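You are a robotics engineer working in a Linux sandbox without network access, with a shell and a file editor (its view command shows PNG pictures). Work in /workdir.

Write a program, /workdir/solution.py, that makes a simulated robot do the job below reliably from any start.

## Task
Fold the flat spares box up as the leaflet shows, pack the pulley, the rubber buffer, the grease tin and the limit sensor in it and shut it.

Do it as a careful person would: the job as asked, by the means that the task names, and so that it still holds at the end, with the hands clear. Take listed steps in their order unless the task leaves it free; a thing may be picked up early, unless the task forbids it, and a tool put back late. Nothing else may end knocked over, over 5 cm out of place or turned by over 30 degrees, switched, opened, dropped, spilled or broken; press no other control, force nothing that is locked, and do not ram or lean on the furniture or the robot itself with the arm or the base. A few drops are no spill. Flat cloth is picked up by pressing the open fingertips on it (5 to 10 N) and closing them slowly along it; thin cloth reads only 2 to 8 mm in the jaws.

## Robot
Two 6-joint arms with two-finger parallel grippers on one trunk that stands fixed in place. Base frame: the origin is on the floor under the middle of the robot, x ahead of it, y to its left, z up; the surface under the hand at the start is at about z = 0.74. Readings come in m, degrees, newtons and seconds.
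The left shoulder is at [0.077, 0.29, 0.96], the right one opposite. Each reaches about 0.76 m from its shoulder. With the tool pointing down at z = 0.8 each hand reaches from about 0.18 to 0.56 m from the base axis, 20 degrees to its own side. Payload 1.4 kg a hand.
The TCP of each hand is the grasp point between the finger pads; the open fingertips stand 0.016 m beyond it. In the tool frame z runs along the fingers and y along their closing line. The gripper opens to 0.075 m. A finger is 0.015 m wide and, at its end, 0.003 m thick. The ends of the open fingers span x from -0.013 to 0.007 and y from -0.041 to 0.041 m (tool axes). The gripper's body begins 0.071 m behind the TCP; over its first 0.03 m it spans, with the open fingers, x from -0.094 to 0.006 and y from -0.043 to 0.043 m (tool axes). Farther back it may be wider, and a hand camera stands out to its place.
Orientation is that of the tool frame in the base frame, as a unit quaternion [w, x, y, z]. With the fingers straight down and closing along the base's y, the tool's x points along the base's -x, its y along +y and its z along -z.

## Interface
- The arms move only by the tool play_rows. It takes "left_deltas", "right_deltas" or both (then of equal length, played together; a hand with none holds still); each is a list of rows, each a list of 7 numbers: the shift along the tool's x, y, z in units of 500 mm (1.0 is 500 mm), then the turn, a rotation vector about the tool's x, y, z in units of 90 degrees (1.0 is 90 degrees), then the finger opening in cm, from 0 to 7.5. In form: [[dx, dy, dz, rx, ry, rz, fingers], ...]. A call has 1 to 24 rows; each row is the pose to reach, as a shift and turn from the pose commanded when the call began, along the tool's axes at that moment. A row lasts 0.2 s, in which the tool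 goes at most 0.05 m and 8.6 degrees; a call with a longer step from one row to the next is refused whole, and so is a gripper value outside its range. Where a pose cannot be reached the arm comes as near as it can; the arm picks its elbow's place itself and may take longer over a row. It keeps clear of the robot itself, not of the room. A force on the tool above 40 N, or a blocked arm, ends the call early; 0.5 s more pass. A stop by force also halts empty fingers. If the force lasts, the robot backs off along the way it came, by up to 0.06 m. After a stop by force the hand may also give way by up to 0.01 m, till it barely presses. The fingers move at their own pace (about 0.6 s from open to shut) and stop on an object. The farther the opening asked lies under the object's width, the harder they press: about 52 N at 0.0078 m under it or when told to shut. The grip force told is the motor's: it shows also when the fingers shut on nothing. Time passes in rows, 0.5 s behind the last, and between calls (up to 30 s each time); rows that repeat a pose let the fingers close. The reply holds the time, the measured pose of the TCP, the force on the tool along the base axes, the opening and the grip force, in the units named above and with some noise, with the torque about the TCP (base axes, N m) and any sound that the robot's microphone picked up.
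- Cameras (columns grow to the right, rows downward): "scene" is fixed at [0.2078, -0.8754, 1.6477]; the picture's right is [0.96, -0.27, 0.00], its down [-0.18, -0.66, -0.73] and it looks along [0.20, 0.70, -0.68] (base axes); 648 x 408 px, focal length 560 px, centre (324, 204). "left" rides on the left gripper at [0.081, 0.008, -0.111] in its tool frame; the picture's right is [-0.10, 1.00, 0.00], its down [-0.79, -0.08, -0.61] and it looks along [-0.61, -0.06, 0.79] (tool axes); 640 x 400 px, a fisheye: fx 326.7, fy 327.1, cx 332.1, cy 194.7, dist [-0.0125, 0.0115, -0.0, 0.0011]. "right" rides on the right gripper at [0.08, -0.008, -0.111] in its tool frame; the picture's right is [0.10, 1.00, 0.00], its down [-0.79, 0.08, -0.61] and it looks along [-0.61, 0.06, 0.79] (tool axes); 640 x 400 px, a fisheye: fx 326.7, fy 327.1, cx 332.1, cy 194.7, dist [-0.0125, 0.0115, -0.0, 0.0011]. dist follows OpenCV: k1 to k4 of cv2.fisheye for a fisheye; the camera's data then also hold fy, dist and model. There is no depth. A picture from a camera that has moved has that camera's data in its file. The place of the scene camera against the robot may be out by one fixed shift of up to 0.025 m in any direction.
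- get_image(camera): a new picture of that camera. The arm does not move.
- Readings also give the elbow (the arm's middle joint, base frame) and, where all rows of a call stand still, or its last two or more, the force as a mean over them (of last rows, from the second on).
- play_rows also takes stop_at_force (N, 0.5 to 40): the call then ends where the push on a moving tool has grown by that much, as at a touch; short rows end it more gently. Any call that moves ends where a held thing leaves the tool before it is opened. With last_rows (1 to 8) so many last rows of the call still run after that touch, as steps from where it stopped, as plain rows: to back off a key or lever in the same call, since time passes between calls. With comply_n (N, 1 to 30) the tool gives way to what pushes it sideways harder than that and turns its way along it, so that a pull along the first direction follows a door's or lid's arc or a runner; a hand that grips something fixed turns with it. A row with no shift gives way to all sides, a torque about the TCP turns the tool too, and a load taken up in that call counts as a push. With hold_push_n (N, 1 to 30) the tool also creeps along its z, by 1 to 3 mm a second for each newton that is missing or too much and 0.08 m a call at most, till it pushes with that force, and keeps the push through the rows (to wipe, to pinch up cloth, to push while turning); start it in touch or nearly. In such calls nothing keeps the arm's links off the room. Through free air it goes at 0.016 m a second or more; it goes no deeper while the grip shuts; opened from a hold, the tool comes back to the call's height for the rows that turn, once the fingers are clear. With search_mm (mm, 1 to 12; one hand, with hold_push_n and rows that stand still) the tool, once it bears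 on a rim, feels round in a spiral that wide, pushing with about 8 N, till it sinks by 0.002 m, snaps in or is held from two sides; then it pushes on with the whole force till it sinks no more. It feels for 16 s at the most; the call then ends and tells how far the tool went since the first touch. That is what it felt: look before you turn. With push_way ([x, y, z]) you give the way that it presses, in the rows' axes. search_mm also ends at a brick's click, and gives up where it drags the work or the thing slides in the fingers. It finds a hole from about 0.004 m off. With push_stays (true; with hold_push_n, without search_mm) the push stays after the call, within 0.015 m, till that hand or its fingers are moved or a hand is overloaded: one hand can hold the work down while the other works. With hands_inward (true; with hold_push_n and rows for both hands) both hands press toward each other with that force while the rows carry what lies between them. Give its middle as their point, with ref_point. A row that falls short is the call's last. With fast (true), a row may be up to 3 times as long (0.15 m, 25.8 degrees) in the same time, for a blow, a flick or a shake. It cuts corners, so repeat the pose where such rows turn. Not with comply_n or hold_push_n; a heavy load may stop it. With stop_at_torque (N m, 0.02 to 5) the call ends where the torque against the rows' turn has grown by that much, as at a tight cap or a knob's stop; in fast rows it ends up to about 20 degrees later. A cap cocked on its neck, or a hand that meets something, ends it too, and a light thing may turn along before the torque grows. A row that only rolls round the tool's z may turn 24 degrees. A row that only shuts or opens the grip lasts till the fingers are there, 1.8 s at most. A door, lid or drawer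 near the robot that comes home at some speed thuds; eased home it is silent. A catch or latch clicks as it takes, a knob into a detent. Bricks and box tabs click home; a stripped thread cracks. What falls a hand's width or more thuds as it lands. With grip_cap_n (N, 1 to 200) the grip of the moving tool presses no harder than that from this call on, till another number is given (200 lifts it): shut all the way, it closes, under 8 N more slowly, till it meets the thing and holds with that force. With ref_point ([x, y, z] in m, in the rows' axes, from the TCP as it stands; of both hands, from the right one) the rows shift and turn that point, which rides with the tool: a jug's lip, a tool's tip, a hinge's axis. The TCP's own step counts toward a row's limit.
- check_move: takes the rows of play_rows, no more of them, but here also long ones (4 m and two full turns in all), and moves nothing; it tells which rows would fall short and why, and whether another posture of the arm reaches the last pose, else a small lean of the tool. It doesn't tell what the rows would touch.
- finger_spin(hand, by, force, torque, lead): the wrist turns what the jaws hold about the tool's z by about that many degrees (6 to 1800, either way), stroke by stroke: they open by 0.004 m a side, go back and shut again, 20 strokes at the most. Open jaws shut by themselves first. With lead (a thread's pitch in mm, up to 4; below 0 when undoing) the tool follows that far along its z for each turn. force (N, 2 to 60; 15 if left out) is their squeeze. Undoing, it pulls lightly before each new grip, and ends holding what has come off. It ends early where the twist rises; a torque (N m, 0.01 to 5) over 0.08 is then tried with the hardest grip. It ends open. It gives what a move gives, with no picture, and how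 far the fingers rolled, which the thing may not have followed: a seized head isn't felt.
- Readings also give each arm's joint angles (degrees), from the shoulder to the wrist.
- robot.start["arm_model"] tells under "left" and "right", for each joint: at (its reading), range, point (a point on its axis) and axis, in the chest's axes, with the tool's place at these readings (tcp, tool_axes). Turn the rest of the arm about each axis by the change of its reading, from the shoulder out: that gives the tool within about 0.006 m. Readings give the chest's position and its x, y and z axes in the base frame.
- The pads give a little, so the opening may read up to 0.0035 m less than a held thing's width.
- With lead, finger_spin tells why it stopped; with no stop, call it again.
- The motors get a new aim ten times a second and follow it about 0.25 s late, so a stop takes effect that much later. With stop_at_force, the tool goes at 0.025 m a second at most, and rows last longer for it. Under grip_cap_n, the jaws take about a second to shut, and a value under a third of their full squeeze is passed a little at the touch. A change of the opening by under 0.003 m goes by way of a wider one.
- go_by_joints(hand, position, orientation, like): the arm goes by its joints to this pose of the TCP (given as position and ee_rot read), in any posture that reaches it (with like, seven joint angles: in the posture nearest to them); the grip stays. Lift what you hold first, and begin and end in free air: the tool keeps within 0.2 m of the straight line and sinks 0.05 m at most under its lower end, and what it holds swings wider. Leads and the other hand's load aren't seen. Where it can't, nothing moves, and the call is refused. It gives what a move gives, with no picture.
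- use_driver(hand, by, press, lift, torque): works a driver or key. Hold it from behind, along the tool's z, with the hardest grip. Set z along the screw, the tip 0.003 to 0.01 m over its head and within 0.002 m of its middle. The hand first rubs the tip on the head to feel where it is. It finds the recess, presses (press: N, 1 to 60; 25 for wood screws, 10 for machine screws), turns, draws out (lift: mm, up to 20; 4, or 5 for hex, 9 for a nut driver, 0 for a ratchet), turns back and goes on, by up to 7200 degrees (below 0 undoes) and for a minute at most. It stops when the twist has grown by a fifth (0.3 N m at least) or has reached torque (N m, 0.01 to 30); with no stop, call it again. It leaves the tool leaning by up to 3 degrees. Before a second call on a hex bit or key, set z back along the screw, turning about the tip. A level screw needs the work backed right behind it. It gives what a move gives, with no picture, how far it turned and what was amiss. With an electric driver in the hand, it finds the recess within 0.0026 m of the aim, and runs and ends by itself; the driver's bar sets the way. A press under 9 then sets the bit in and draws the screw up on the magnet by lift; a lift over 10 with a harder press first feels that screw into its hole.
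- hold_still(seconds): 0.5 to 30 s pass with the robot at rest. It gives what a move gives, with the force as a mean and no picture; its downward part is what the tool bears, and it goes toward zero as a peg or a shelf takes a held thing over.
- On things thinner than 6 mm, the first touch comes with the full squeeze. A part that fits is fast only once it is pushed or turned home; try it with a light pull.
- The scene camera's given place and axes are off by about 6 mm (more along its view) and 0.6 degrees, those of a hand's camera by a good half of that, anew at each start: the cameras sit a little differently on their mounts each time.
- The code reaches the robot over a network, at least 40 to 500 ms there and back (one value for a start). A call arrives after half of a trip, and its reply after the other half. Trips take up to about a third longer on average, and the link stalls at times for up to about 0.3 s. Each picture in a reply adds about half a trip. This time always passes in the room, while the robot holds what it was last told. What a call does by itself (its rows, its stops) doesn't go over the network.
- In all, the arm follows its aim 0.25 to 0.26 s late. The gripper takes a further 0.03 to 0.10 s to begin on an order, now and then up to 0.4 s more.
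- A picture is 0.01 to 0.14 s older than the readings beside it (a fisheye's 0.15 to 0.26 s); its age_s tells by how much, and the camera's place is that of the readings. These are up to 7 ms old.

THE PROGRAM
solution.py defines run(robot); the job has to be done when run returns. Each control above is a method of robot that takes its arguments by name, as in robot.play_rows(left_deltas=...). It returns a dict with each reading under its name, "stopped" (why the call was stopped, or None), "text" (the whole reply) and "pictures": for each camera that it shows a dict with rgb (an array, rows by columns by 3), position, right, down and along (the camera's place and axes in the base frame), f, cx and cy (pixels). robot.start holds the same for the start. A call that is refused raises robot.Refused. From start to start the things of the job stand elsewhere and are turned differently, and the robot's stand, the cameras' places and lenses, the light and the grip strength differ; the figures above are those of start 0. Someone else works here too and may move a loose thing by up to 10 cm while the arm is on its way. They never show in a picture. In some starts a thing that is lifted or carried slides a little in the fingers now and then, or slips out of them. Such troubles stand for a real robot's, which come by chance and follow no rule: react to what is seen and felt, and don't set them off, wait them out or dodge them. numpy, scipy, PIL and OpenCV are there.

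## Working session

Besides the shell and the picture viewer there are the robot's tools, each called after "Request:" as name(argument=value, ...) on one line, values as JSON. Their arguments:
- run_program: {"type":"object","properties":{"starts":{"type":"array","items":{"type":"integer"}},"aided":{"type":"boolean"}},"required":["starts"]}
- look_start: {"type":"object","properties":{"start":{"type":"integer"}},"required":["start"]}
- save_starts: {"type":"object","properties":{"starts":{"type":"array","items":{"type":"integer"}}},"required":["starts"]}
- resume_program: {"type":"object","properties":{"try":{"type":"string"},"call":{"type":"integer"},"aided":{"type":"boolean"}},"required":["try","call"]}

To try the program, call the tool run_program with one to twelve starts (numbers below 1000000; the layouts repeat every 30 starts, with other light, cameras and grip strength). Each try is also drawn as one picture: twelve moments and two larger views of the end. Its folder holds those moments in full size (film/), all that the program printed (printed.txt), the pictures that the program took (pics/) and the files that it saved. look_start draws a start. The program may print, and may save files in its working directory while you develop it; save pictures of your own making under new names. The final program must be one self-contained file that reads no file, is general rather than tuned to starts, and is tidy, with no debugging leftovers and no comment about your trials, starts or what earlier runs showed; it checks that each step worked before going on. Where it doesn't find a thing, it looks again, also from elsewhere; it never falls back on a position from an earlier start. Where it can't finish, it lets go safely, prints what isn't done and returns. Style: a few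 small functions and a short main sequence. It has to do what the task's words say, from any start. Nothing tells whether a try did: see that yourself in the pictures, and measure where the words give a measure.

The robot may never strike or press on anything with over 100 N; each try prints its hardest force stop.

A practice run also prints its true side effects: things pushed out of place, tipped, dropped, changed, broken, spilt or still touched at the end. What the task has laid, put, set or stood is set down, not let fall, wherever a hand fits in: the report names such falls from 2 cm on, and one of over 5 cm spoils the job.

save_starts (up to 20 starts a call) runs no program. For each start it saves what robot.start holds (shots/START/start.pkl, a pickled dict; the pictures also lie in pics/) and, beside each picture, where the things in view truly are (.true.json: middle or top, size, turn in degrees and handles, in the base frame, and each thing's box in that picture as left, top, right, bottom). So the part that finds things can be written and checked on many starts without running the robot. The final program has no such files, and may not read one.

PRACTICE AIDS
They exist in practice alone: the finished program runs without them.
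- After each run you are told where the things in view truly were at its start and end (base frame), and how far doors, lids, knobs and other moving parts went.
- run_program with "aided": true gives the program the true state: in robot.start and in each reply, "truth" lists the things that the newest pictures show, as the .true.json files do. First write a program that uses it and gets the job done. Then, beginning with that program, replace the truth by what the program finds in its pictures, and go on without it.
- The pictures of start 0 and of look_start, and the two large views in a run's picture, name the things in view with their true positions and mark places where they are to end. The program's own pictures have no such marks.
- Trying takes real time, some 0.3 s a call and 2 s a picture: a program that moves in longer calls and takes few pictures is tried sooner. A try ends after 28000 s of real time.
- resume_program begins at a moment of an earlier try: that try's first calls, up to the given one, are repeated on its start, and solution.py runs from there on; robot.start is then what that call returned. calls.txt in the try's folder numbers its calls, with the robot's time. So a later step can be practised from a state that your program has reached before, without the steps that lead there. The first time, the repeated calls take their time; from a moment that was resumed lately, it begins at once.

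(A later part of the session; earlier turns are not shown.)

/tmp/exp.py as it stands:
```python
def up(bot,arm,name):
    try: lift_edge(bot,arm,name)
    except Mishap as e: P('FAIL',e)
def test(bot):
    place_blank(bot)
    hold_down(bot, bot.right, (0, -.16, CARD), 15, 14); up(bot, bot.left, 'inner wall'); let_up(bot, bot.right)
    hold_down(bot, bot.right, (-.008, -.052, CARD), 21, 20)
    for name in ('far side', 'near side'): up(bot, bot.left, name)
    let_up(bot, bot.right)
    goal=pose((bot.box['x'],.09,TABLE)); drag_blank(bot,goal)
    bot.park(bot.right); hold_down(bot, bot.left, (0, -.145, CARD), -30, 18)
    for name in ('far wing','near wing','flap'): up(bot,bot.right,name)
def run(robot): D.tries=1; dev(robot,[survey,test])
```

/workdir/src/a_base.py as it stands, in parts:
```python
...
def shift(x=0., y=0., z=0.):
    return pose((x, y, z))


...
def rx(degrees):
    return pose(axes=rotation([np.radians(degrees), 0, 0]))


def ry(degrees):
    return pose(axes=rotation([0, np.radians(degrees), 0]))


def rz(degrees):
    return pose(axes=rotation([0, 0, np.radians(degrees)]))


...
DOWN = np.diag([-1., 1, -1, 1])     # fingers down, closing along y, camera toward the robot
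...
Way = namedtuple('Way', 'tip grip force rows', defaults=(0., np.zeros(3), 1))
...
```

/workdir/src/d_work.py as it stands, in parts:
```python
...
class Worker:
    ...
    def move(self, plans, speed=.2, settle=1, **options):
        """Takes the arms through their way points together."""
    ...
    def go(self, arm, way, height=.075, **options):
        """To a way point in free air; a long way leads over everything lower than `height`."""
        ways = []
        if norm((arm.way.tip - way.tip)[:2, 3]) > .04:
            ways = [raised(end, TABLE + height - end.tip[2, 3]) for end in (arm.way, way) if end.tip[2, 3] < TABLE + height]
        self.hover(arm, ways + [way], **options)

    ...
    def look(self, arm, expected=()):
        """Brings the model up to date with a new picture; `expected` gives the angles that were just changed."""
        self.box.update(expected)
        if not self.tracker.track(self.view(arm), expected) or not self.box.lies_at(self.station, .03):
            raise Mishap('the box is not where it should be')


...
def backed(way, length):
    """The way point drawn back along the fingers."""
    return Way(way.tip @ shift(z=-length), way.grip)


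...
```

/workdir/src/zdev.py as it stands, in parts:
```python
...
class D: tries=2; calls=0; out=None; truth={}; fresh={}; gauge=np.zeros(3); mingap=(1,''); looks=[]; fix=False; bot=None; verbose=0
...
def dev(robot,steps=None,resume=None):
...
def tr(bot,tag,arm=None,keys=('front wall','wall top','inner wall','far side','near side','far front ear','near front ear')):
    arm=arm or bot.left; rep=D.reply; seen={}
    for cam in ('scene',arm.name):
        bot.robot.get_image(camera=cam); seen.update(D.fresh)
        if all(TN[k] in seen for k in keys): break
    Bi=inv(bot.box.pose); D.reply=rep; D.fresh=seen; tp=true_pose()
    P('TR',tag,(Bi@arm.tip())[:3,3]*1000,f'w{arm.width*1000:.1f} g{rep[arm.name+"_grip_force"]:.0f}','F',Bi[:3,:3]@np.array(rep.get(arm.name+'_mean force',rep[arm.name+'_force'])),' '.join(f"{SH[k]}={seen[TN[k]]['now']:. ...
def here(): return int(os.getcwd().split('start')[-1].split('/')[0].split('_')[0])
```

```bash
cd /workdir && cat src/g_shut.py src/zdev.py src/zcoll.py mk.sh show.sh t12.py; cat exp.py
```

```text
# ---------------------------------------------------------------- shutting the lid

def lid_frame(back, lid):
    """The lid in the frame of the back wall's crease."""
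    return rx(back) @ shift(y=.0471) @ rx(lid)


def lid_slope(box):
    return 180 - box['back wall'] - box['lid']


def lift_lid(bot):
    """Lifts the lid by its flap and lowers it again, so that it stays a little off the table."""
    box, arm = bot.box, bot.right

    def way(back, lid, opening=0., pull=0, rows=1):
        frame = box.crease('back wall')
        flap = frame @ lid_frame(back, lid) @ shift(y=.143) @ rx(max(box['flap'], 50) - 90)
        return Way(flap @ shift(z=.02) @ rz(180) @ DOWN, opening, (frame @ rx(back))[:3, 1] * pull, rows)

    bot.go(arm, backed(way(box['back wall'], box['lid'], .05), .06))
    bot.look(arm, {'flap': box['flap']})
    start = box['back wall'], box['lid']
    bot.move({arm: [backed(way(*start, .024), .03), way(*start, .024)]}, speed=.1)
    bot.move({arm: [way(*start)]}, settle=3, grip_cap_n=20)
    bot.move({arm: [way(*angles, pull=1) for angles in np.linspace(start, (48, 10), 6)[1:]] + [way(34, 8), way(20, 4)]},
             speed=.1)
    free = way(16, 3, .05, rows=3)
    bot.hover(arm, [free, backed(free, .05)], grip_cap_n=200)
    bot.look(arm, {'back wall': 12})


def on_lid(box, slope, reach, tilt):
    """The open right hand on the sloping lid, its middle at `reach` from the crease, tilted so that one finger touches."""
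    tip = box.pose @ shift(0, -.0765, .0484) @ rx(slope) @ shift(0, reach, CARD / 2 + .0375 * abs(sin(tilt))) @ rx(tilt)
    return Way(tip @ DOWN, .075)


def across_corner(box, slope, push, press, rows=3):
    """One finger of the right hand holds the sloping lid down and the other one backs the wall."""
    wall, lid = np.array([0, -.0778, .04]), apply(shift(0, -.0765, .0484) @ rx(slope), (0, .055, CARD / 2))
    tip = box.pose @ pose((wall + lid) / 2) @ rx(bearing((lid - wall)[1:])) @ DOWN
    return Way(tip, norm(lid - wall), box.pose[:3, :3] @ (0, push, -press), rows)


def swing_lid(bot):
    """Takes the back wall and the lid over with a finger under the lid's end, then holds the lid near its crease."""
    box, arm = bot.box, bot.right
    frame, start = box.crease('back wall'), (box['back wall'], box['lid'])

    def way(back, lid, away=0., bite=.032, push=.8):
        panel = lid_frame(back, lid)
        finger = apply(panel, (0, .143, -CARD / 2)) + (0, away, 0) - bite * rx(max(back + lid, 50))[:3, 1]
        return Way(frame @ pose(finger) @ rx(-40) @ shift(y=-.0375) @ rz(180) @ DOWN, .075, (frame @ panel)[:3, 2] * push)

    bot.hover(arm, [way(*start, .04, -.03, 0), way(*start, .016, .03, 0)])
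    arc = [(start[0] + 8, start[1] + 2), (45, 5), (60, 7), (77, 9), (88, 16), (90, 26), (90, 38), (90, 48)]
    arc = [(back, max(lid, start[1])) for back, lid in arc if back > start[0]]
    bot.move({arm: [way(*angles) for angles in arc]}, speed=.1)
    bot.move({arm: [on_lid(box, 34, .142, 7), on_lid(box, 31, .087, 6), on_lid(box, 31, .08, -9), on_lid(box, 29, .01, -9),
                    across_corner(box, 28, 0, 1)]}, speed=.08)


def tuck_flap(bot):
    """The left hand bends the flap with a level push near its edge and leads it down behind the front wall."""
    box, left, right = bot.box, bot.left, bot.right

    def finger(y, z, push=0., rows=1):
        return Way(box.pose @ shift(0, y, z) @ rx(-46) @ DOWN, 0, -push * box.pose[:3, 1], rows)

    def corner(slope, push, press, rows=3):
        return across_corner(box, slope - excess, push, press, rows)

    bot.hover(left, [Way(left.way.tip, rows=2), finger(.082, .054), finger(.125, .085)])
    box['back wall'] = 90
    for aim in (19, 24, 29):
        bot.move({right: [across_corner(box, aim, .5, 2)]}, speed=.06)
        bot.look(left, {'lid': 69})
        if lid_slope(box) > 16:     # the flap's edge clears the wall
            break
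    excess = max(0, lid_slope(box) - aim - 3)
    _, y, z = apply(inv(box.pose) @ box.crease('flap') @ rx(box['flap']), (0, .031, -CARD / 2))
    bot.hover(left, [finger(y + .016, z + .018), finger(y + .004, z + .004)], speed=.1)
    bot.move({left: [finger(y, z, rows=2), finger(.06, z, 4.4, 8)],
              right: [right.way._replace(rows=2), across_corner(box, aim + 6, 4.4, 2, 8)]}, settle=2)
    bot.move({left: [finger(.062, .05, 4.4, 6)], right: [corner(13, 4.4, 3, 6), corner(8, 4, 6)]})
    bot.move({left: [finger(.075, .056, rows=3), finger(.125, .085)], right: [corner(7, 1, 5), corner(3, 1.5, 6)]}, speed=.08)
    free = Way(corner(4, 0, 0).tip, .068, rows=3)
    bot.hover(right, [free, raised(free, .07)], speed=.08)
    bot.look(left, {'back wall': 88, 'lid': 90, 'flap': 87})


def press_lid(bot):
    """Presses the lid's front end down till it is level with the rim."""
    top = Way(bot.box.pose @ shift(0, .05, .0497) @ rx(-20) @ DOWN)
    bot.park(bot.right)
    bot.go(bot.left, raised(top, .04))
    bot.move({bot.left: [top, Way(top.tip, 0, -3 * UP, 2)]}, speed=.06)
    bot.hover(bot.left, [raised(top, .04), Way(bot.box.pose @ shift(0, .125, .085) @ rx(-46) @ DOWN)])
    bot.look(bot.left, {'lid': 92})


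def shut(bot):
    if lid_slope(bot.box) > 13:
        centre_box(bot)
        bot.park(bot.right)
        hold_down(bot, bot.left, (0, .072, .0497), -46, 9)
        insist('the lid could not be lifted', lambda: lid_slope(bot.box) < 173, lambda: lift_lid(bot))
        swing_lid(bot)
        tuck_flap(bot)
    if lid_slope(bot.box) < 13:
        press_lid(bot)
    if lid_slope(bot.box) > 6:
        raise Mishap('the lid does not stay shut')


# ---------------------------------------------------------------- the job

def let_go(bot):
    """Eases off, opens and takes both hands up and aside."""
    bot.move({arm: [Way(arm.way.tip, arm.way.grip, rows=3)] for arm in bot.arms})
    free = {arm: Way(shift(z=.004) @ arm.way.tip, np.clip(arm.width + .008, .04, .075), rows=3) for arm in bot.arms}
    bot.move({arm: [way, raised(way, .06)] for arm, way in free.items()}, grip_cap_n=200)
    for arm in bot.arms:
        bot.park(arm)


STEPS = [survey, fold_sides, fold_ears, fold_front, fold_lid_flaps, square_back_ears, pack, shut]


def start_over(bot, aside):
    """Lets go and looks how things stand."""
    let_go(bot)
    if bot.free is not None:
        views = look_around(bot, [(x, y + aside, *rest) for x, y, *rest in VIEWPOINTS[:3]])
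        if not bot.tracker.recover(views):
            raise Mishap('the box was lost from sight')
        bot.station = bot.box.pose
        note_parts(bot, views, loose_parts(bot))


def carry_out(bot, step):
    """Each step goes by the state that it finds, so after a mishap it is begun anew. Gives the last mishap, if all tries fail."""
    for attempt in range(6):
        try:
            if attempt:
                start_over(bot, 0 if attempt % 2 else .04)
            return step(bot)
        except (Mishap, bot.robot.Refused, ValueError) as mishap:
            trouble = mishap
    return trouble


def run(robot):
    bot = Worker(robot)
    for number, step in enumerate(STEPS):
        trouble = carry_out(bot, step)
        if trouble:
            print(f'Stopped: {trouble}. Not done:', ', '.join(left.__name__.replace('_', ' ') for left in STEPS[number:]))
            break
    carry_out(bot, let_go)

# ======== development
import pickle,sys,time,traceback,os
np.set_printoptions(formatter={'float':lambda v:f'{v:.0f}'},linewidth=250)
TN={k:'flat spares box '+k.replace('far','left').replace('near','right').replace('wing','lid wing').replace('flap','lid flap') for k in PANELS if k!='base'}
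SH={k:''.join(w[0] for w in k.split()).upper() if ' ' in k else k for k in PANELS}
SH.update({'front wall':'front','far wing':'Fwing','near wing':'Nwing','back wall':'back','inner wall':'inner','wall top':'top'})
class D: tries=2; calls=0; out=None; truth={}; fresh={}; gauge=np.zeros(3); mingap=(1,''); looks=[]; fix=False; bot=None; verbose=0
def P(*a): print(D.calls,*a,file=D.out,flush=True); print(D.calls,*a,file=D.det,flush=True)
def caller(depth=2):
    f=sys._getframe(depth)
    while f.f_code.co_name in ('move','hover','go','braced','park','dmove','dlook','look','<lambda>','act','call','note'): f=f.f_back
    return f.f_code.co_name
class Proxy:
    def __init__(s,r): s.r=r; s.start=r.start; s.Refused=r.Refused
    def __getattr__(s,n):
        def call(**kw):
            D.calls+=1
            try: rep=getattr(s.r,n)(**kw)
            except s.r.Refused as e: P('  ! refused',n,str(e)[:150]); raise
            if n=='go_by_joints': P('  ! resync',kw['hand'])
            if n=='get_image':
                D.fresh={t['name']:t for t in rep.get('truth',[])}; D.truth.update(D.fresh)
            D.reply=rep
            if n=='get_image' and 'heard' in rep['text']: P('  ! picture',[l for l in rep['text'].split('\n') if 'heard' in l])
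            for l in rep['text'].split('\n'):
                if l.strip() and n!='get_image' and 'joints allow' not in l and not l.startswith(('t:','left_','right_','chest','stops so')): P('  !',caller(),l[:170])
            b=D.bot
            if n=='play_rows': D.last=(caller(),rep)
            if b and n!='get_image':
                g=gap(*[spheres(a,a.q+a.unread(a.weight(a.q)),a.width) for a in b.arms])
                if g[0]<.006: P(f'  ~ gap {g[0]*1000:.0f} {g[1]}')
            return rep
        return call
def true_angles():
    a={k:D.fresh[n]['now'] for k,n in TN.items() if n in D.fresh}
    if 'inner wall' in a and 'wall top' in a: D.split=f"{a['wall top']:.0f}+{a['inner wall']:.0f}"; a['inner wall']+=a['wall top']
    else: a.pop('inner wall',None); D.split=''
    a.pop('wall top',None); return a
def true_pose():
    t=D.fresh.get('flat spares box')
    return None if t is None else np.array([*t['centre'][:2],(t['yaw']+360)%360-180])
_track=Tracker.track
def dtrack(s,view,moved):
    tip=lambda: (inv(s.box.pose)@view.arm.hand(view.q,view.weight)@TIP)[:3,3]
    rec=dict(call=D.calls,tag=caller(),state=s.state.copy(),spread=s.spread.copy(),postures=dict(s.postures),arm=view.arm.name,q=view.q,width=view.width,moved=dict(moved),true=true_angles(),pose=true_pose(),lens={k:v for k,v in view.lens.items() if k!='rgb'})
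    before=tip(); t=time.process_time(); ok=_track(s,view,moved); t=time.process_time()-t; rec['after']=s.state.copy()
    with open('looks.pkl','ab') as f: pickle.dump(rec,f)
    tr=rec['true']; b=s.box
    ang=' '.join(f"{SH[k]}={b[k]:.0f}"+((f"({D.split})" if k=='inner wall' else f"({tr[k]:.0f})") if k in tr else '') for k in STATE[3:] if k in moved or k in tr and abs(tr[k]-b[k])>5)
    tp=rec['pose']; e='' if tp is None else (b.state[:3]-tp-D.gauge)*[1000,1000,1]
    P(rec['tag'],view.arm.name[0],('' if ok else 'LOST ')+f'{s.agreement(view):.2f}',f'd{(tip()-before)*1000}',ang,f'e{e}' if tp is not None and (abs(e).max()>3.5 or D.verbose) else '',f'slow{t:.1f}' if t>1.2 else '')
    if D.fix:
        for k in tr:
            if abs(tr[k]-b[k])>12: b[k]=tr[k]; P('  FIX',k)
    return ok
Tracker.track=dtrack
_recover=Tracker.recover
def drecover(s,views):
    before=s.state.copy(); spread=s.spread.copy(); ok=_recover(s,views); D.fresh=D.truth; tr=true_angles(); b=s.box; tp=true_pose()
    P('recover',ok,[round(float(s.agreement(v)),2) for v in views],' '.join(f"{SH[k]}={b[k]:.0f}({tr[k]:.0f})" for k in tr if abs(tr[k]-b[k])>4),tp is not None and (b.state[:3]-tp-D.gauge)*[1000,1000,1])
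    if D.fix:
        for k in tr:
            if abs(tr[k]-b[k])>9: b[k]=tr[k]
    return ok
Tracker.recover=drecover

_move=Worker.move
def dmove(s,plans,*a,**kw):
    r=_move(s,plans,*a,**kw); c=caller(); Bi=inv(s.box.pose)
    print(D.calls,c,*[f"| {arm.name[0].upper() if arm in plans else arm.name[0]} {(Bi@arm.tip())[:3,3]*1000} lag{Bi[:3,:3]@arm.lag()*1000} w{arm.width*1000:.1f} F{Bi[:3,:3]@np.array(D.reply.get(arm.name+'_mean force',D.reply[arm.name+'_force']))} want{-Bi[:3,:3]@arm.way.force}" for arm in s.arms],file=D.det,flush=True)
    return r
Worker.move=dmove
_pick=pick_up
def pick_up(bot,name,onward):
    r=_pick(bot,name,onward); t=D.truth.get(name)
    P('pick',name,r and f'{r[0].name} lean{r[1]} w{r[0].width*1000:.1f}','err',t and (bot.parts[name].place[:2]-t['centre'][:2]-D.gauge[:2])*1000); return r
def save(bot,tag):
    arms=[{k:v for k,v in a.__dict__.items() if k!='errors'} for a in bot.arms]
    for a in arms: a['way']=tuple(a['way'])
    pickle.dump(dict(state=bot.tracker.state,spread=bot.tracker.spread,postures=bot.tracker.postures,arms=arms,parts={k:tuple(v) for k,v in bot.parts.items()},free=bot.free,station=bot.station,packed=bot.packed,fast=bot.tracker.fast,calls=D.calls,gauge=D.gauge,truth=D.truth),open(tag+'.pkl','wb'))
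    P('== SAVE',tag,bot.box.state[:3]*[1000,1000,1],f'cpu {time.process_time():.0f}')
def restore(robot,path):
    d=pickle.load(open(path,'rb')); bot=Worker.__new__(Worker); bot.robot=robot; t=bot.tracker=Tracker()
    t.state[:]=d['state']; t.spread=d['spread']; t.postures=d['postures']; t.fast=d.get('fast',set(LOCKED) if t.box['inner wall']>170 else set()); t.box.update(LOCKED if t.fast else {}); bot.box=t.box; bot.arms=[]
    for a,sl in zip(d['arms'],Tracker.ARMS.values()):
        arm=Arm.__new__(Arm); arm.__dict__.update(a); arm.way=Way(*a['way']); arm.errors=t.state[sl]; bot.arms.append(arm)
    bot.left,bot.right=bot.arms; bot.parts={k:Sighting(*v) for k,v in d['parts'].items()}; bot.free=d['free']; bot.sounds=''; bot.station=d['station']; bot.packed=d['packed'] if isinstance(d['packed'],dict) else dict(zip(d['packed'],SLOTS))
    D.calls=d['calls']; D.gauge=d['gauge']; D.truth=d['truth']; return bot
def after_survey(bot):
    t=D.truth.get('flat spares box')
    if t: D.gauge=bot.box.state[:3]-[*t['centre'][:2],(t['yaw']+360)%360-180]
    P('gauge',D.gauge*[1000,1000,1],{k.split()[-1]:((v.place[:2]-D.truth[k]['centre'][:2]-D.gauge[:2])*1000,round(float(v.score),2)) for k,v in bot.parts.items() if k in D.truth},'edge',GRID[bot.free>0][:,0].min().round(3))
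    cv2.imwrite('free.png',bot.free[::-1,::-1]*255)
def dev(robot,steps=None,resume=None):
    D.out=open('out.txt','w'); D.det=open('det.txt','w'); robot=Proxy(robot); D.truth={t['name']:t for t in robot.start.get('truth',[])}
    if resume:
        import glob
        f=[f for f in glob.glob(f'/workdir/runs/{resume[0]:03d}_*/{resume[1]}.pkl') if f.split('/')[-2].split('_')[1]==os.getcwd().split('_')[-1]]
        bot=restore(robot,(f or glob.glob(f'/workdir/runs/{resume[0]:03d}_*/{resume[1]}.pkl'))[0])
        steps=steps or STEPS[[s.__name__ for s in STEPS].index(resume[1])+1:]
    else: bot=Worker(robot); pickle.dump({k:v for k,v in robot.start.items() if k!='pictures'},open('start.pkl','wb'))
    D.bot=bot
    try:
        for st in steps or STEPS:
            for attempt in range(D.tries):
                try:
                    if attempt: start_over(bot,0 if attempt%2 else .04)
                    st(bot); break
                except (Mishap,robot.Refused) as e:
                    P('MISHAP',e)
                    if attempt==D.tries-1: raise
            if st is survey: after_survey(bot)
            save(bot,st.__name__)
        P('DONE')
    except (Mishap,robot.Refused) as e: P('UNFINISHED',e)
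    except Exception: P('CRASH',traceback.format_exc()[-500:]); return
    carry_out(bot,let_go)
_view=Worker.view
def dview(s,arm):
    v=_view(s,arm)
    with open('views.pkl','ab') as f: pickle.dump(dict(call=D.calls,tag=caller(),arm=arm.name,q=v.q,width=v.width,state=s.tracker.state.copy(),truth=D.fresh,lens={k:x for k,x in v.lens.items() if k!='rgb'}),f)
    return v
Worker.view=dview
def tr(bot,tag,arm=None,keys=('front wall','wall top','inner wall','far side','near side','far front ear','near front ear')):
    arm=arm or bot.left; rep=D.reply; seen={}
    for cam in ('scene',arm.name):
        bot.robot.get_image(camera=cam); seen.update(D.fresh)
        if all(TN[k] in seen for k in keys): break
    Bi=inv(bot.box.pose); D.reply=rep; D.fresh=seen; tp=true_pose()
    P('TR',tag,(Bi@arm.tip())[:3,3]*1000,f'w{arm.width*1000:.1f} g{rep[arm.name+"_grip_force"]:.0f}','F',Bi[:3,:3]@np.array(rep.get(arm.name+'_mean force',rep[arm.name+'_force'])),' '.join(f"{SH[k]}={seen[TN[k]]['now']:.0f}" for k in keys if TN[k] in seen),'' if tp is None else (tp+D.gauge-bot.box.state[:3])*[1000,1000,1])
def here(): return int(os.getcwd().split('start')[-1].split('/')[0].split('_')[0])
def spheres(arm,q,w,true=True):
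    T,ax,p=arm.chain(q)
    S=[]
    def add(P,r,n): S.append((*P,r,n))
    for s in (1,-1):
        for x,y,z,r in ((-.003,.002,.010,.005),(-.007,.004,-.012,.011),(-.014,.007,-.04,.017),(-.04,.004,-.058,.016)): add(apply(T,(x,s*min(w/2+y,.04),z)),r,0)
    for x in (-.079,-.044,-.009):
        for y in (-.031,0,.031): add(apply(T,(x,y,-.086)),.019,1)
    for z in (-.12,-.145,-.17): add(apply(T,(-.043,0,z)),.031,2)
    for x in (.005,.025,.045,.065): add(apply(T,(x,0,-.122)),.009,3)
    add(apply(T,(.086,0,-.118)),.02,3)
    add(p[4],.034,4); add(p[4]+.015*ax[4],.034,4); add((p[3]+p[5])/2,.036,4)
    for s in (-.012,.012): add(p[3]+s*ax[3],.036,5)
    d=p[3]-p[2]; n=np.cross(ax[2],d/norm(d)); n*=np.sign(n[2]); 
    for s in np.linspace(0,.9,8): add(p[3]-s*d+n*.06*s*1.0,.034,5)
    add(p[2],.052,6)
    for s in np.linspace(0,.9,7): add(p[1]+s*(p[2]-p[1]),.037,7)
    S=np.array(S)
    if true: S[:,:3]=apply(arm.foot(),S[:,:3])
    return S
LINKS='finger body motor camera wrist forearm elbow upper'.split()
def gap(A,B):
    D=norm(A[:,None,:3]-B[None,:,:3],axis=2)-A[:,None,3]-B[None,:,3]
    i,j=np.unravel_index(D.argmin(),D.shape); return D[i,j],LINKS[int(A[i,4])]+'/'+LINKS[int(B[j,4])]
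#!/bin/bash
# mk.sh 'python lines for run'  (no argument: the final program)
cd /workdir
if [ -z "$1" ]; then cat src/[a-g]_*.py > solution.py; else cat src/[a-g]_*.py src/zcoll.py src/zdev.py > solution.py; echo "$1" >> solution.py; fi
python3 -m py_compile solution.py
#!/bin/bash
# show.sh RUN [grep -v pattern]: a short log; looks that went well and changed nothing are left out
for d in /workdir/runs/$(printf %03d $1)_start${3:-*}; do echo "== ${d##*/}"; python3 - "$d" "${2:-xxxx}" <<'P'
import sys,re
out=[]
for l in open(sys.argv[1]+'/out.txt'):
    l=l.rstrip()
    if re.search(sys.argv[2],l): continue
    m=re.match(r'(\d+) (\w+) ([lr]) (LOST )?([\d.]+) d\[(.*?)\] *(.*?) *(e\[.*?\])? *(slow.*)?$',l)
    if m:
        d=max(abs(int(x)) for x in m[6].split()); odd=m[4] or float(m[5])<.85 or d>6
        ang=[a for a in m[7].split()]
        if m[2] in('hold_down','lift_edge','drag_blank') and not odd and len(ang)<2: continue
        out.append(f"{m[1]} {m[2]}"+(f" {m[4] or ''}{m[5]} d[{m[6]}] {m[8] or ''}" if odd else '')+' '+' '.join(ang)); continue
    m=re.match(r'\d+ +pry .* excess (.*)',l)
    if m: out[-1]+=' x'+m[1]; continue
    if ' gauge ' in l: continue
    l=re.sub(r'hand out of reach, approached as far as the arm can: row \d+ \(row','reach',l)
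    l=re.sub(r'the force on the tool passed its limit at (\d+) N.*',r'\1N',l); l=re.sub(r' +',' ',l).replace('the arm would meet','')
    out.append(l[:150]+('\n' if 'SAVE' in l else ''))
print('; '.join(out).replace('\n; ','\n'))
P
tail -3 $d/printed.txt | cut -c1-200; done
import pickle,sys,itertools
exec(open('/workdir/solution.py').read()); exec(open('/workdir/src/zcoll.py').read())
st=pickle.load(open('/workdir/runs/090_start4/start.pkl','rb'))
L,R=[Arm(n,st,np.zeros(30)) for n in ('left','right')]
np.set_printoptions(precision=3,suppress=True,linewidth=200)
def cmd(a,tip,F,w):
    q,m=a.posture(tip,a.zero); a.slack=np.zeros(6); T,_=a.command(tip,np.array(F,float),q); qc,_=a.solve(T,q)
    return spheres(a,q,w),spheres(a,qc,w),m,q,apply(T,(.086,0,-.118))
for bx,by in ((.352,.035),(.385,.03)):
  B=shift(bx,by,TABLE)
  for xl,ll in ((.018,13),(.03,16)):
    a,ac,ml,ql,_=cmd(L,B@shift(xl,.0725,.021)@ry(ll)@DOWN,(0,0,-6),.011)
    b,bc,mr,q,c=cmd(R,B@shift(-.032,.076,.05)@rz(-20)@rx(50)@rz(-12)@DOWN,(0,0,-28),0)
    print(bx,xl,ll,'left miss',round(ml,4),'elbow',np.degrees(ql[2]).round(),'now',gap(a,b),gap(ac,bc))
    for lean in (20,25,30,35):
        res=[]
        for xr,psi,sp in itertools.product((-.045,-.055),(-45,-30,-15,0),(0,-20,-40,-60)):
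            b,bc,mr,q,c=cmd(R,B@shift(xr,.069,.05)@rz(psi)@rx(lean)@rz(sp)@DOWN,(0,0,-25),0)
            if mr>.001 or abs(q[5])>np.radians(112): continue
            res.append((round(min(gap(a,b)[0],gap(ac,bc)[0])*1000),gap(ac,bc)[1],xr,psi,sp,int(np.degrees(q[5])),int(np.degrees(q[2])),c[[0,2]].round(2).tolist()))
        res.sort(reverse=True); print('  ',lean,*res[:2])
K=('front wall','wall top','inner wall')
def exp2(bot):
    box, arm, pinch = bot.box, bot.right, bot.left.way
    def way(height, force=0, rows=1, y=.076):
        tip = box.pose @ shift(-.032, y, height) @ rz(-20) @ rx(50) @ rz(-12) @ shift(y=.0034) @ DOWN
        return Way(tip, 0, force * np.array([0, .2, -1]), rows)
    bot.go(arm, backed(way(.06), .05), height=.09)
    bot.look(arm)
    bot.move({arm: [way(.065)]}, speed=.06)
    for y in (.075,.072,.069,.066):
        bot.move({arm: [way(.062,0,2,y),way(.053,0,2,y)]}, speed=.06); tr(bot,f'touch{y}',arm,K); bot.robot.get_image(camera='left')
        bot.move({arm: [way(.052, 10, 3,y),way(.05, 22, 3,y)]}, speed=.06); tr(bot,'22',arm,K)
        bot.move({arm: [way(.054, 0, 4,y),way(.062,0,1,y)]}, speed=.06)
    tr(bot,'end',arm,K)
def run(robot): D.tries=1; dev(robot,steps=[exp2],resume=(92,'prep'))
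```

```bash
cd /workdir && for r in 092_start8 093_start21 094_start8 095_start8; do echo == $r; cat runs/$r/out.txt | cut -c1-170 | head -40; done; ls runs | tail -5
```

```text
== 092_start8
131 raise_front_wall l 0.99 d[-1 -0 2] inner=11(-0+13) e[9 -2 -0] 
135 raise_front_wall l 0.96 d[-2 0 -0] front=23(25) inner=47(23+23) e[10 -2 -0] 
147   ! roll_inner_wall stopped in row 13 (left hand): the held thing left the tool; the commanded pose is now the measured one
149 == SAVE prep [359 34 -7] cpu 2
150 TR rolled [23 69 17] w11.0 g2 F [7 -4 3] front=90 top=62 inner=114 [-7 -3 0]
152   ! resync right
153 exp1 r 0.95 d[-0 0 0]  e[8 3 0] 
155 TR touch [-30 78 56] w0.0 g42 F [-3 -5 5] front=90 top=62 inner=114 [-8 -2 -0]
157 TR 10 [-29 78 52] w0.0 g42 F [-4 -5 12] front=90 top=62 inner=114 [-8 -2 -0]
159 TR 22 [-31 76 47] w0.0 g41 F [-3 -4 21] front=90 top=67 inner=110 [-8 -2 -1]
161 TR 31 [-33 74 38] w0.0 g41 F [-2 -4 28] front=90 top=70 inner=108 [-8 -2 -1]
163 TR grip0.0075 [21 70 17] w9.1 g14 F [-4 2 2] front=90 top=74 inner=106 [-7 -1 -0]
165 TR grip0.015 [20 71 16] w14.8 g0 F [-0 -0 1] front=90 top=75 inner=104 [-7 -1 -0]
167 TR up [21 70 28] w9.5 g6 F [2 -1 -2] front=90 top=75 inner=105 [-7 -1 -0]
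169 TR drag [21 70 12] w9.4 g4 F [-5 2 19] front=90 top=76 inner=104 [-7 -1 -0]
171 TR loosen [21 72 14] w13.3 g0 F [1 -0 10] front=90 top=76 inner=103 [-7 -1 -1]
173 TR inner31 [-34 70 37] w0.0 g41 F [-4 1 24] front=90 top=75 inner=104 [-7 -3 -0]
175 TR grip0.0075 [20 70 16] w9.1 g14 F [-0 -1 -3] front=90 top=75 inner=105 [-7 -3 -0]
177 TR grip0.015 [21 71 17] w14.6 g0 F [5 -3 -3] front=90 top=75 inner=104 [-6 -3 -0]
177 == SAVE exp1 [360 34 -7] cpu 2
177 DONE
181   ! resync left
== 093_start21
125 raise_front_wall l 0.99 d[-1 1 1] inner=11(-0+13)  
129 raise_front_wall l 0.97 d[-1 -3 -0] front=26(26) inner=47(22+23)  
142 == SAVE prep [354 40 0] cpu 2
143 TR rolled [18 67 26] w13.0 g19 F [-1 -0 15] front=89 top=76 inner=94 [2 -6 0]
145 exp1 r 0.97 d[3 5 2] inner=180(75+95)  
147 TR touch [-31 78 55] w0.0 g40 F [-2 -4 4] front=89 top=74 inner=97 [3 -2 -0]
149 TR 10 [-29 78 51] w0.0 g40 F [-0 -1 10] front=89 top=74 inner=97 [3 -2 -0]
151 TR 22 [-30 77 46] w0.0 g40 F [-3 -1 19] front=89 top=74 inner=98 [3 -2 -0]
153 TR 31 [-33 74 38] w0.0 g40 F [-1 -1 27] front=89 top=74 inner=98 [3 -2 -0]
155 TR grip0.0075 [18 70 25] w11.5 g30 F [-1 1 15] front=89 top=73 inner=100 [3 -2 -0]
156   ! exp1 left hand out of reach, approached as far as the arm can: row 1 (row 1: the arm can't take that pose from this posture; short by 0.0 m and 3.0 degrees)
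158 TR grip0.015 [19 69 27] w14.8 g0 F [-1 1 1] front=89 top=72 inner=101 [3 -2 -0]
160 TR up [19 72 28] w11.2 g22 F [3 -3 -1] front=89 top=72 inner=100 [3 -1 -0]
162 TR drag [16 72 19] w11.5 g24 F [4 -1 29] front=89 top=72 inner=101 [3 -1 -0]
164 TR loosen [18 72 14] w11.2 g44 F [-6 -1 9] front=90 top=70 inner=107 [3 -1 -0]
166 TR inner31 [-34 72 39] w0.0 g40 F [-2 2 21] front=90 top=71 inner=106 [4 -2 -0]
168 TR grip0.0075 [18 73 16] w10.1 g24 F [-3 -3 -5] front=90 top=70 inner=108 [4 -1 1]
170 TR grip0.015 [17 72 16] w15.1 g0 F [0 -1 0] front=90 top=70 inner=109 [5 -2 1]
170 == SAVE exp1 [353 36 0] cpu 2
170 DONE
174   ! resync left
== 094_start8
151   ! resync right
152 exp2 r 0.96 d[0 1 0]  e[8 3 0] 
156 CRASH ^^^^^^^^^^^
  File "solution.py", line 1663, in tr
    P('TR',tag,(Bi@arm.tip())[:3,3]*1000,f'w{arm.width*1000:.1f} g{rep[arm.name+"_grip_force"]:.0f}','F',Bi[:3,:3]@np.array(rep.get(arm.name+'_mean force',rep[arm.name+'_
                                                                   ~~~^^^^^^^^^^^^^^^^^^^^^^^^
KeyError: 'right_grip_force'

== 095_start8
151   ! resync right
152 exp2 r 0.95 d[0 1 0]  e[8 3 0] 
155 TR touch0.075 [-29 77 56] w0.0 g42 F [-3 -2 5] front=90 top=62 inner=114 [-8 -2 -0]
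158 TR 22 [-31 77 49] w0.0 g41 F [-5 -7 20] front=90 top=64 inner=113 [-8 -2 -0]
161 TR touch0.072 [-33 74 56] w0.0 g41 F [-3 -4 5] front=90 top=64 inner=112 [-8 -1 -1]
164 TR 22 [-34 77 50] w0.0 g41 F [-5 -8 21] front=90 top=66 inner=111 [-10 1 -3]
167 TR touch0.069 [-32 70 54] w0.0 g42 F [-1 -2 4] front=90 top=67 inner=110 [-9 2 -2]
170 TR 22 [-40 44 12] w0.0 g41 F [-1 -2 11] front=90 top=67 inner=110 [-9 2 -2]
173 TR touch0.066 [-33 67 55] w0.0 g41 F [-2 0 4] front=90 top=66 inner=110 [-9 2 -2]
176 TR 22 [-40 41 12] w0.0 g41 F [0 -0 9] front=90 top=66 inner=110 [-9 2 -2]
178 TR end [-32 65 61] w0.0 g42 F [1 3 -6] front=90 top=66 inner=110 [-9 2 -2]
178 == SAVE exp2 [360 34 -6] cpu 1
178 DONE
182   ! resync left
091_start8
092_start8
093_start21
094_start8
095_start8
```

```bash
cd /workdir && cat > exp.py <<'E'
K=('front wall','wall top','inner wall')
def exp3(bot):
    box, arm, pinch = bot.box, bot.right, bot.left.way
    def way(height, force=0, rows=1, y=.069):
        tip = box.pose @ shift(-.045, y, height) @ rx(30) @ rz(-60) @ DOWN
        return Way(tip, 0, force * np.array([0, -.1, -1]), rows)
    bot.go(arm, backed(way(.06), .04), height=.09)
    bot.look(arm)
    low=Way(box.pose @ shift(.018, .0725, .018) @ ry(13) @ DOWN, .018, rows=3)
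    bot.move({bot.left: [pinch._replace(force=np.zeros(3),rows=2), low]}, settle=2); tr(bot,'loose',bot.left,K)
    bot.move({bot.left: [low._replace(grip=.0075,rows=4)]}, settle=2); tr(bot,'tight',bot.left,K)
    bot.move({arm: [way(.065),way(.053)]}, speed=.06); tr(bot,'touch',arm,K)
    bot.move({arm: [way(.052, 10, 3)]}, speed=.06); tr(bot,'10',arm,K)
    bot.move({arm: [way(.05, 20, 3)]}, speed=.06); tr(bot,'20',arm,K)
    bot.move({arm: [way(.05, 27, 3)]}, speed=.06); tr(bot,'27',arm,K)
    for g in (.015,.0075,.015):
        bot.move({bot.left: [low._replace(grip=g,rows=4)]}, settle=2); tr(bot,f'g{g}',bot.left,K)
    bot.move({arm: [way(.052, 0, 4), backed(way(.06), .05)]}, speed=.06); tr(bot,'off',arm,K)
    bot.move({bot.left: [low._replace(grip=.04,rows=4)]}, settle=2); tr(bot,'free',bot.left,K)
def run(robot): D.tries=1; dev(robot,steps=[exp3],resume=({8:92,21:93}[here()],'prep'))
E
./mk.sh "$(cat exp.py)"
```

```text
(no output)
```

Request:
resume_program(try="092_start8", call=149, aided=true)

```text
start 8: the program ran to its end; ended at 289 s after 30 calls; force stops 0; side effects: none; picture: runs/096_start8/film.png
truly, at the start (base frame, m): flat spares box middle [0.369, 0.119, 0.741], turned 140.0 degrees; pulley middle [0.569, 0.212, 0.749], turned -46.0 degrees; flat spares box inside top [0.368, 0.118, 0.743], turned 140.0 degrees; rubber buffer middle [0.572, -0.008, 0.749], turned 84.0 degrees; grease tin middle [0.505, -0.124, 0.749], turned 83.0 degrees; limit sensor middle [0.529, 0.055, 0.748], turned 156.0 degrees; flat spares box right side middle [0.295, 0.18, 0.741], turned to -0.0 degrees (shut 90.0, open 0.0); flat spares box right back ear middle [0.232, 0.103, 0.741], turned to 0.0 degrees (shut 90.0, open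 0.0); flat spares box back wall middle [0.305, 0.042, 0.741], turned to -0.0 degrees (shut 90.0, open 0.0); flat spares box right front ear middle [0.361, 0.259, 0.741], turned to -0.0 degrees (shut 90.0, open 0.0); flat spares box left lid wing middle [0.307, -0.088, 0.741], turned to 0.0 degrees (shut 90.0, open 0.0); flat spares box lid middle [0.244, -0.031, 0.741], turned to -0.0 degrees (shut 90.0, open 0.0); flat spares box front wall middle [0.433, 0.196, 0.741], turned to -0.0 degrees (shut 90.0, open 0.0); flat spares box lid flap middle [0.186, -0.101, 0.741], turned to 0.0 degrees (shut 90.0, open 0.0); flat spares box wall top middle [0.45, 0.217, 0.741], turned to -0.0 degrees (shut 90.0, open 0.0); flat spares box left side middle [0.442, 0.058, 0.741], turned to -0.0 degrees (shut 90.0, open 0.0)
truly, at the end (base frame, m): flat spares box middle [0.368, 0.033, 0.742], turned 171.0 degrees; pulley middle [0.569, 0.212, 0.749], turned -46.0 degrees; flat spares box inside top [0.368, 0.031, 0.743], turned 171.0 degrees; rubber buffer middle [0.572, -0.008, 0.749], turned 84.0 degrees; grease tin middle [0.537, -0.134, 0.749], turned 80.0 degrees; limit sensor middle [0.539, 0.067, 0.748], turned 152.0 degrees; flat spares box lid flap middle [0.323, -0.249, 0.742], turned to 0.5 degrees (shut 90.0, open 0.0); flat spares box wall top middle [0.38, 0.106, 0.789], turned to 88.8 degrees (shut 90.0, open 0.0); flat spares box right front ear middle [0.338, 0.112, 0.765], turned to 89.6 degrees (shut 90.0, open 0.0); flat spares box lid middle [0.338, -0.16, 0.741], turned to 0.0 degrees (shut 90.0, open 0.0); flat spares box front wall middle [0.381, 0.109, 0.765], turned to 89.4 degrees (shut 90.0, open 0.0); flat spares box inner wall middle [0.379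, 0.102, 0.765], turned to 90.3 degrees (shut 90.0, open 0.0); flat spares box right lid wing middle [0.253, -0.149, 0.742], turned to 0.2 degrees (shut 90.0, open 0.0); flat spares box left lid wing middle [0.421, -0.176, 0.742], turned to 0.3 degrees (shut 90.0, open 0.0); flat spares box right side middle [0.298, 0.044, 0.765], turned to 89.2 degrees (shut 90.0, open 0.0); white guide roller middle [0.425, 0.39, 0.746], turned -90.0 degrees
truly, parts that move: flat spares box right side turns from 90 (shut) to 0 (open) degrees: -0 at the start, -0 to 91.5 on the way, 89.2 at the end; flat spares box right back ear turns from 90 (shut) to 0 (open) degrees: 0 at the start, 0 to 70.3 on the way, 70 at the end; flat spares box back wall turns from 90 (shut) to 0 (open) degrees: -0 at the start, -2 to -0 on the way, -0 at the end; flat spares box right front ear turns from 90 (shut) to 0 (open) degrees: -0 at the start, -0 to 89.6 on the way, 89.6 at the end; flat spares box left lid wing turns from 90 (shut) to 0 (open) degrees: 0 at the start, 0 to 0.3 on the way, 0.3 at the end; flat spares box lid turns from 90 (shut) to 0 (open) degrees: -0 at the start, -1.2 to -0 on the way, 0 at the end; flat spares box front wall turns from 90 (shut) to 0 (open) degrees: -0 at the start, -0 to 90.5 on the way, 89.4 at the end; flat spares box lid flap turns from 90 (shut) to 0 (open) degrees: 0 at the start, 0 to 0.5 on the way, 0.5 at the end
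```

```bash
cd /workdir; d=$(ls -d runs/* | tail -1); echo $d; cut -c1-170 $d/out.txt
```

```text
runs/096_start8
151   ! resync right
152 exp3 r 0.90 d[1 -1 -0]  e[7 4 0] 
154 TR loose [22 69 17] w9.7 g4 F [2 -1 -1] front=90 top=54 inner=113 [-7 1 1]
156 TR tight [22 69 17] w8.8 g14 F [7 -3 -0] front=90 top=59 inner=120 [-7 -2 1]
158 TR touch [-48 66 52] w0.0 g42 F [-3 -3 4] front=90 top=60 inner=120 [-6 -2 1]
160 TR 10 [-47 65 48] w0.0 g42 F [-1 -4 17] front=90 top=60 inner=119 [-6 -1 -0]
162 TR 20 [-49 63 41] w0.0 g42 F [-3 -7 27] front=90 top=61 inner=118 [-6 -1 -0]
164 TR 27 [-51 61 37] w0.0 g42 F [-3 -7 31] front=90 top=62 inner=117 [-6 -0 -0]
166 TR g0.015 [21 71 19] w14.8 g1 F [-1 1 -1] front=90 top=71 inner=107 [-6 -0 -0]
168 TR g0.0075 [21 71 19] w9.1 g26 F [-9 4 -0] front=90 top=73 inner=107 [-6 -0 -1]
169   ! exp3 heard: click, click
170 TR g0.015 [22 71 18] w15.1 g0 F [-0 0 -1] front=89 top=90 inner=91 [-6 1 -1]
172 TR off [-46 45 103] w0.0 g42 F [4 6 -3] front=89 top=89 inner=90 [-6 1 -1]
174 TR free [22 70 18] w40.0 g0 F [3 -0 -2] front=89 top=89 inner=90 [-6 1 -1]
174 == SAVE exp3 [359 36 -7] cpu 1
174 DONE
178   ! resync left
```

Request:
resume_program(try="093_start21", call=142, aided=true)

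```text
start 21: the program ran to its end; ended at 277 s after 28 calls; force stops 0; side effects: none; picture: runs/097_start21/film.png
truly, at the start (base frame, m): flat spares box middle [0.361, 0.042, 0.741], turned -178.0 degrees; pulley middle [0.494, 0.211, 0.749], turned -113.0 degrees; flat spares box inside top [0.361, 0.04, 0.743], turned -178.0 degrees; rubber buffer middle [0.556, 0.2, 0.749], turned -163.0 degrees; grease tin middle [0.523, 0.128, 0.749], turned -125.0 degrees; limit sensor middle [0.587, -0.021, 0.748], turned 30.0 degrees; flat spares box right back ear middle [0.27, -0.061, 0.741], turned to 0.0 degrees (shut 90.0, open 0.0); flat spares box back wall middle [0.364, -0.058, 0.741], turned to -0.0 degrees (shut 90.0, open 0.0); flat spares box right side middle [0.266, 0.039, 0.741], turned to -0.0 degrees (shut 90.0, open 0.0); flat spares box right lid wing middle [0.283, -0.159, 0.741], turned to 0.0 degrees (shut 90.0, open 0.0); flat spares box lid middle [0.367, -0.153, 0.741], turned to 0.0 degrees (shut 90.0, open 0.0); flat spares box inner wall middle [0.356, 0.195, 0.741], turned to 0.0 degrees (shut 90.0, open 0.0); flat spares box wall top middle [0.357, 0.169, 0.741], turned to -0.0 degrees (shut 90.0, open 0.0); flat spares box front wall middle [0.358, 0.142, 0.741], turned to -0.0 degrees (shut 90.0, open 0.0); flat spares box right front ear middle [0.263, 0.141, 0.741], turned to -0.0 degrees (shut 90.0, open 0.0); flat spares box left back ear middle [0.459, -0.055, 0.741], turned to 0.0 degrees (shut 90.0, open 0.0)
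truly, at the end (base frame, m): flat spares box middle [0.363, 0.04, 0.742], turned -180.0 degrees; pulley middle [0.485, 0.262, 0.749], turned -112.0 degrees; flat spares box inside top [0.363, 0.039, 0.743], turned -180.0 degrees; rubber buffer middle [0.556, 0.2, 0.749], turned -163.0 degrees; grease tin middle [0.539, 0.13, 0.749], turned -124.0 degrees; limit sensor middle [0.587, -0.021, 0.748], turned 30.0 degrees; flat spares box wall top middle [0.363, 0.114, 0.788], turned to 93.5 degrees (shut 90.0, open 0.0); flat spares box lid flap middle [0.365, -0.245, 0.742], turned to 0.0 degrees (shut 90.0, open 0.0); flat spares box right front ear middle [0.32, 0.114, 0.765], turned to 89.6 degrees (shut 90.0, open 0.0); flat spares box front wall middle [0.363, 0.117, 0.765], turned to 89.4 degrees (shut 90.0, open 0.0); flat spares box lid middle [0.364, -0.155, 0.741], turned to 0.1 degrees (shut 90.0, open 0.0); flat spares box right lid wing middle [0.279, -0.158, 0.742], turned to 0.1 degrees (shut 90.0, open 0.0); flat spares box inner wall middle [0.363, 0.11, 0.765], turned to 85.6 degrees (shut 90.0, open 0.0); white guide roller middle [0.425, 0.34, 0.746], turned -90.0 degrees; orange bridge bar middle [0.35, 0.38, 0.744], turned 0.0 degrees; flat spares box left lid wing middle [0.449, -0.158, 0.742], turned to 0.1 degrees (shut 90.0, open 0.0)
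truly, parts that move: flat spares box right back ear turns from 90 (shut) to 0 (open) degrees: 0 at the start, 0 to 68.2 on the way, 67.7 at the end; flat spares box back wall turns from 90 (shut) to 0 (open) degrees: -0 at the start, -1.3 to 0.2 on the way, -0.1 at the end; flat spares box right side turns from 90 (shut) to 0 (open) degrees: -0 at the start, -0 to 91.6 on the way, 89.7 at the end; flat spares box right lid wing turns from 90 (shut) to 0 (open) degrees: 0 at the start, 0 to 0.1 on the way, 0.1 at the end; flat spares box lid turns from 90 (shut) to 0 (open) degrees: 0 at the start, 0 to 0.1 on the way, 0.1 at the end; flat spares box inner wall turns from 90 (shut) to 0 (open) degrees: 0 at the start, 0 to 106.6 on the way, 85.6 at the end; flat spares box wall top turns from 90 (shut) to 0 (open) degrees: -0 at the start, -0.3 to 95.1 on the way, 93.5 at the end; flat spares box front wall turns from 90 (shut) to 0 (open) degrees: -0 at the start, -0 to 94 on the way, 89.4 at the end
```

```bash
cd /workdir; d=$(ls -d runs/* | tail -1); echo $d; cut -c1-170 $d/out.txt
```

```text
runs/097_start21
144 exp3 r 0.93 d[2 6 -0] inner=180(75+95) e[-4 0 -0] 
146 TR loose [17 72 20] w15.8 g2 F [-2 2 5] front=88 top=68 inner=93 [2 5 0]
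148 TR tight [17 71 19] w8.6 g26 F [-1 1 2] front=90 top=74 inner=106 [2 -0 0]
150 TR touch [-46 69 52] w0.0 g40 F [-1 -2 2] front=90 top=74 inner=107 [2 -0 0]
152 TR 10 [-45 66 45] w0.0 g40 F [-1 -3 16] front=90 top=74 inner=106 [2 -0 0]
154 TR 20 [-46 63 39] w0.0 g40 F [-4 -6 27] front=90 top=76 inner=104 [2 -0 0]
156 TR 27 [-48 59 33] w0.0 g40 F [-5 -6 28] front=90 top=78 inner=103 [2 1 0]
157   ! exp3 heard: click, click
158 TR g0.015 [20 71 18] w14.8 g0 F [-2 1 1] front=90 top=95 inner=86 [2 1 0]
160 TR g0.0075 [20 72 18] w9.4 g14 F [-2 1 1] front=90 top=95 inner=85 [2 1 -1]
162 TR g0.015 [20 72 18] w15.1 g0 F [0 0 0] front=90 top=95 inner=85 [2 1 -1]
164 TR off [-44 44 103] w0.0 g40 F [5 6 -3] front=89 top=94 inner=86 [2 1 -1]
166 TR free [20 72 18] w40.3 g0 F [1 -0 -0] front=89 top=94 inner=86 [2 1 -1]
166 == SAVE exp3 [352 34 0] cpu 1
166 DONE
```

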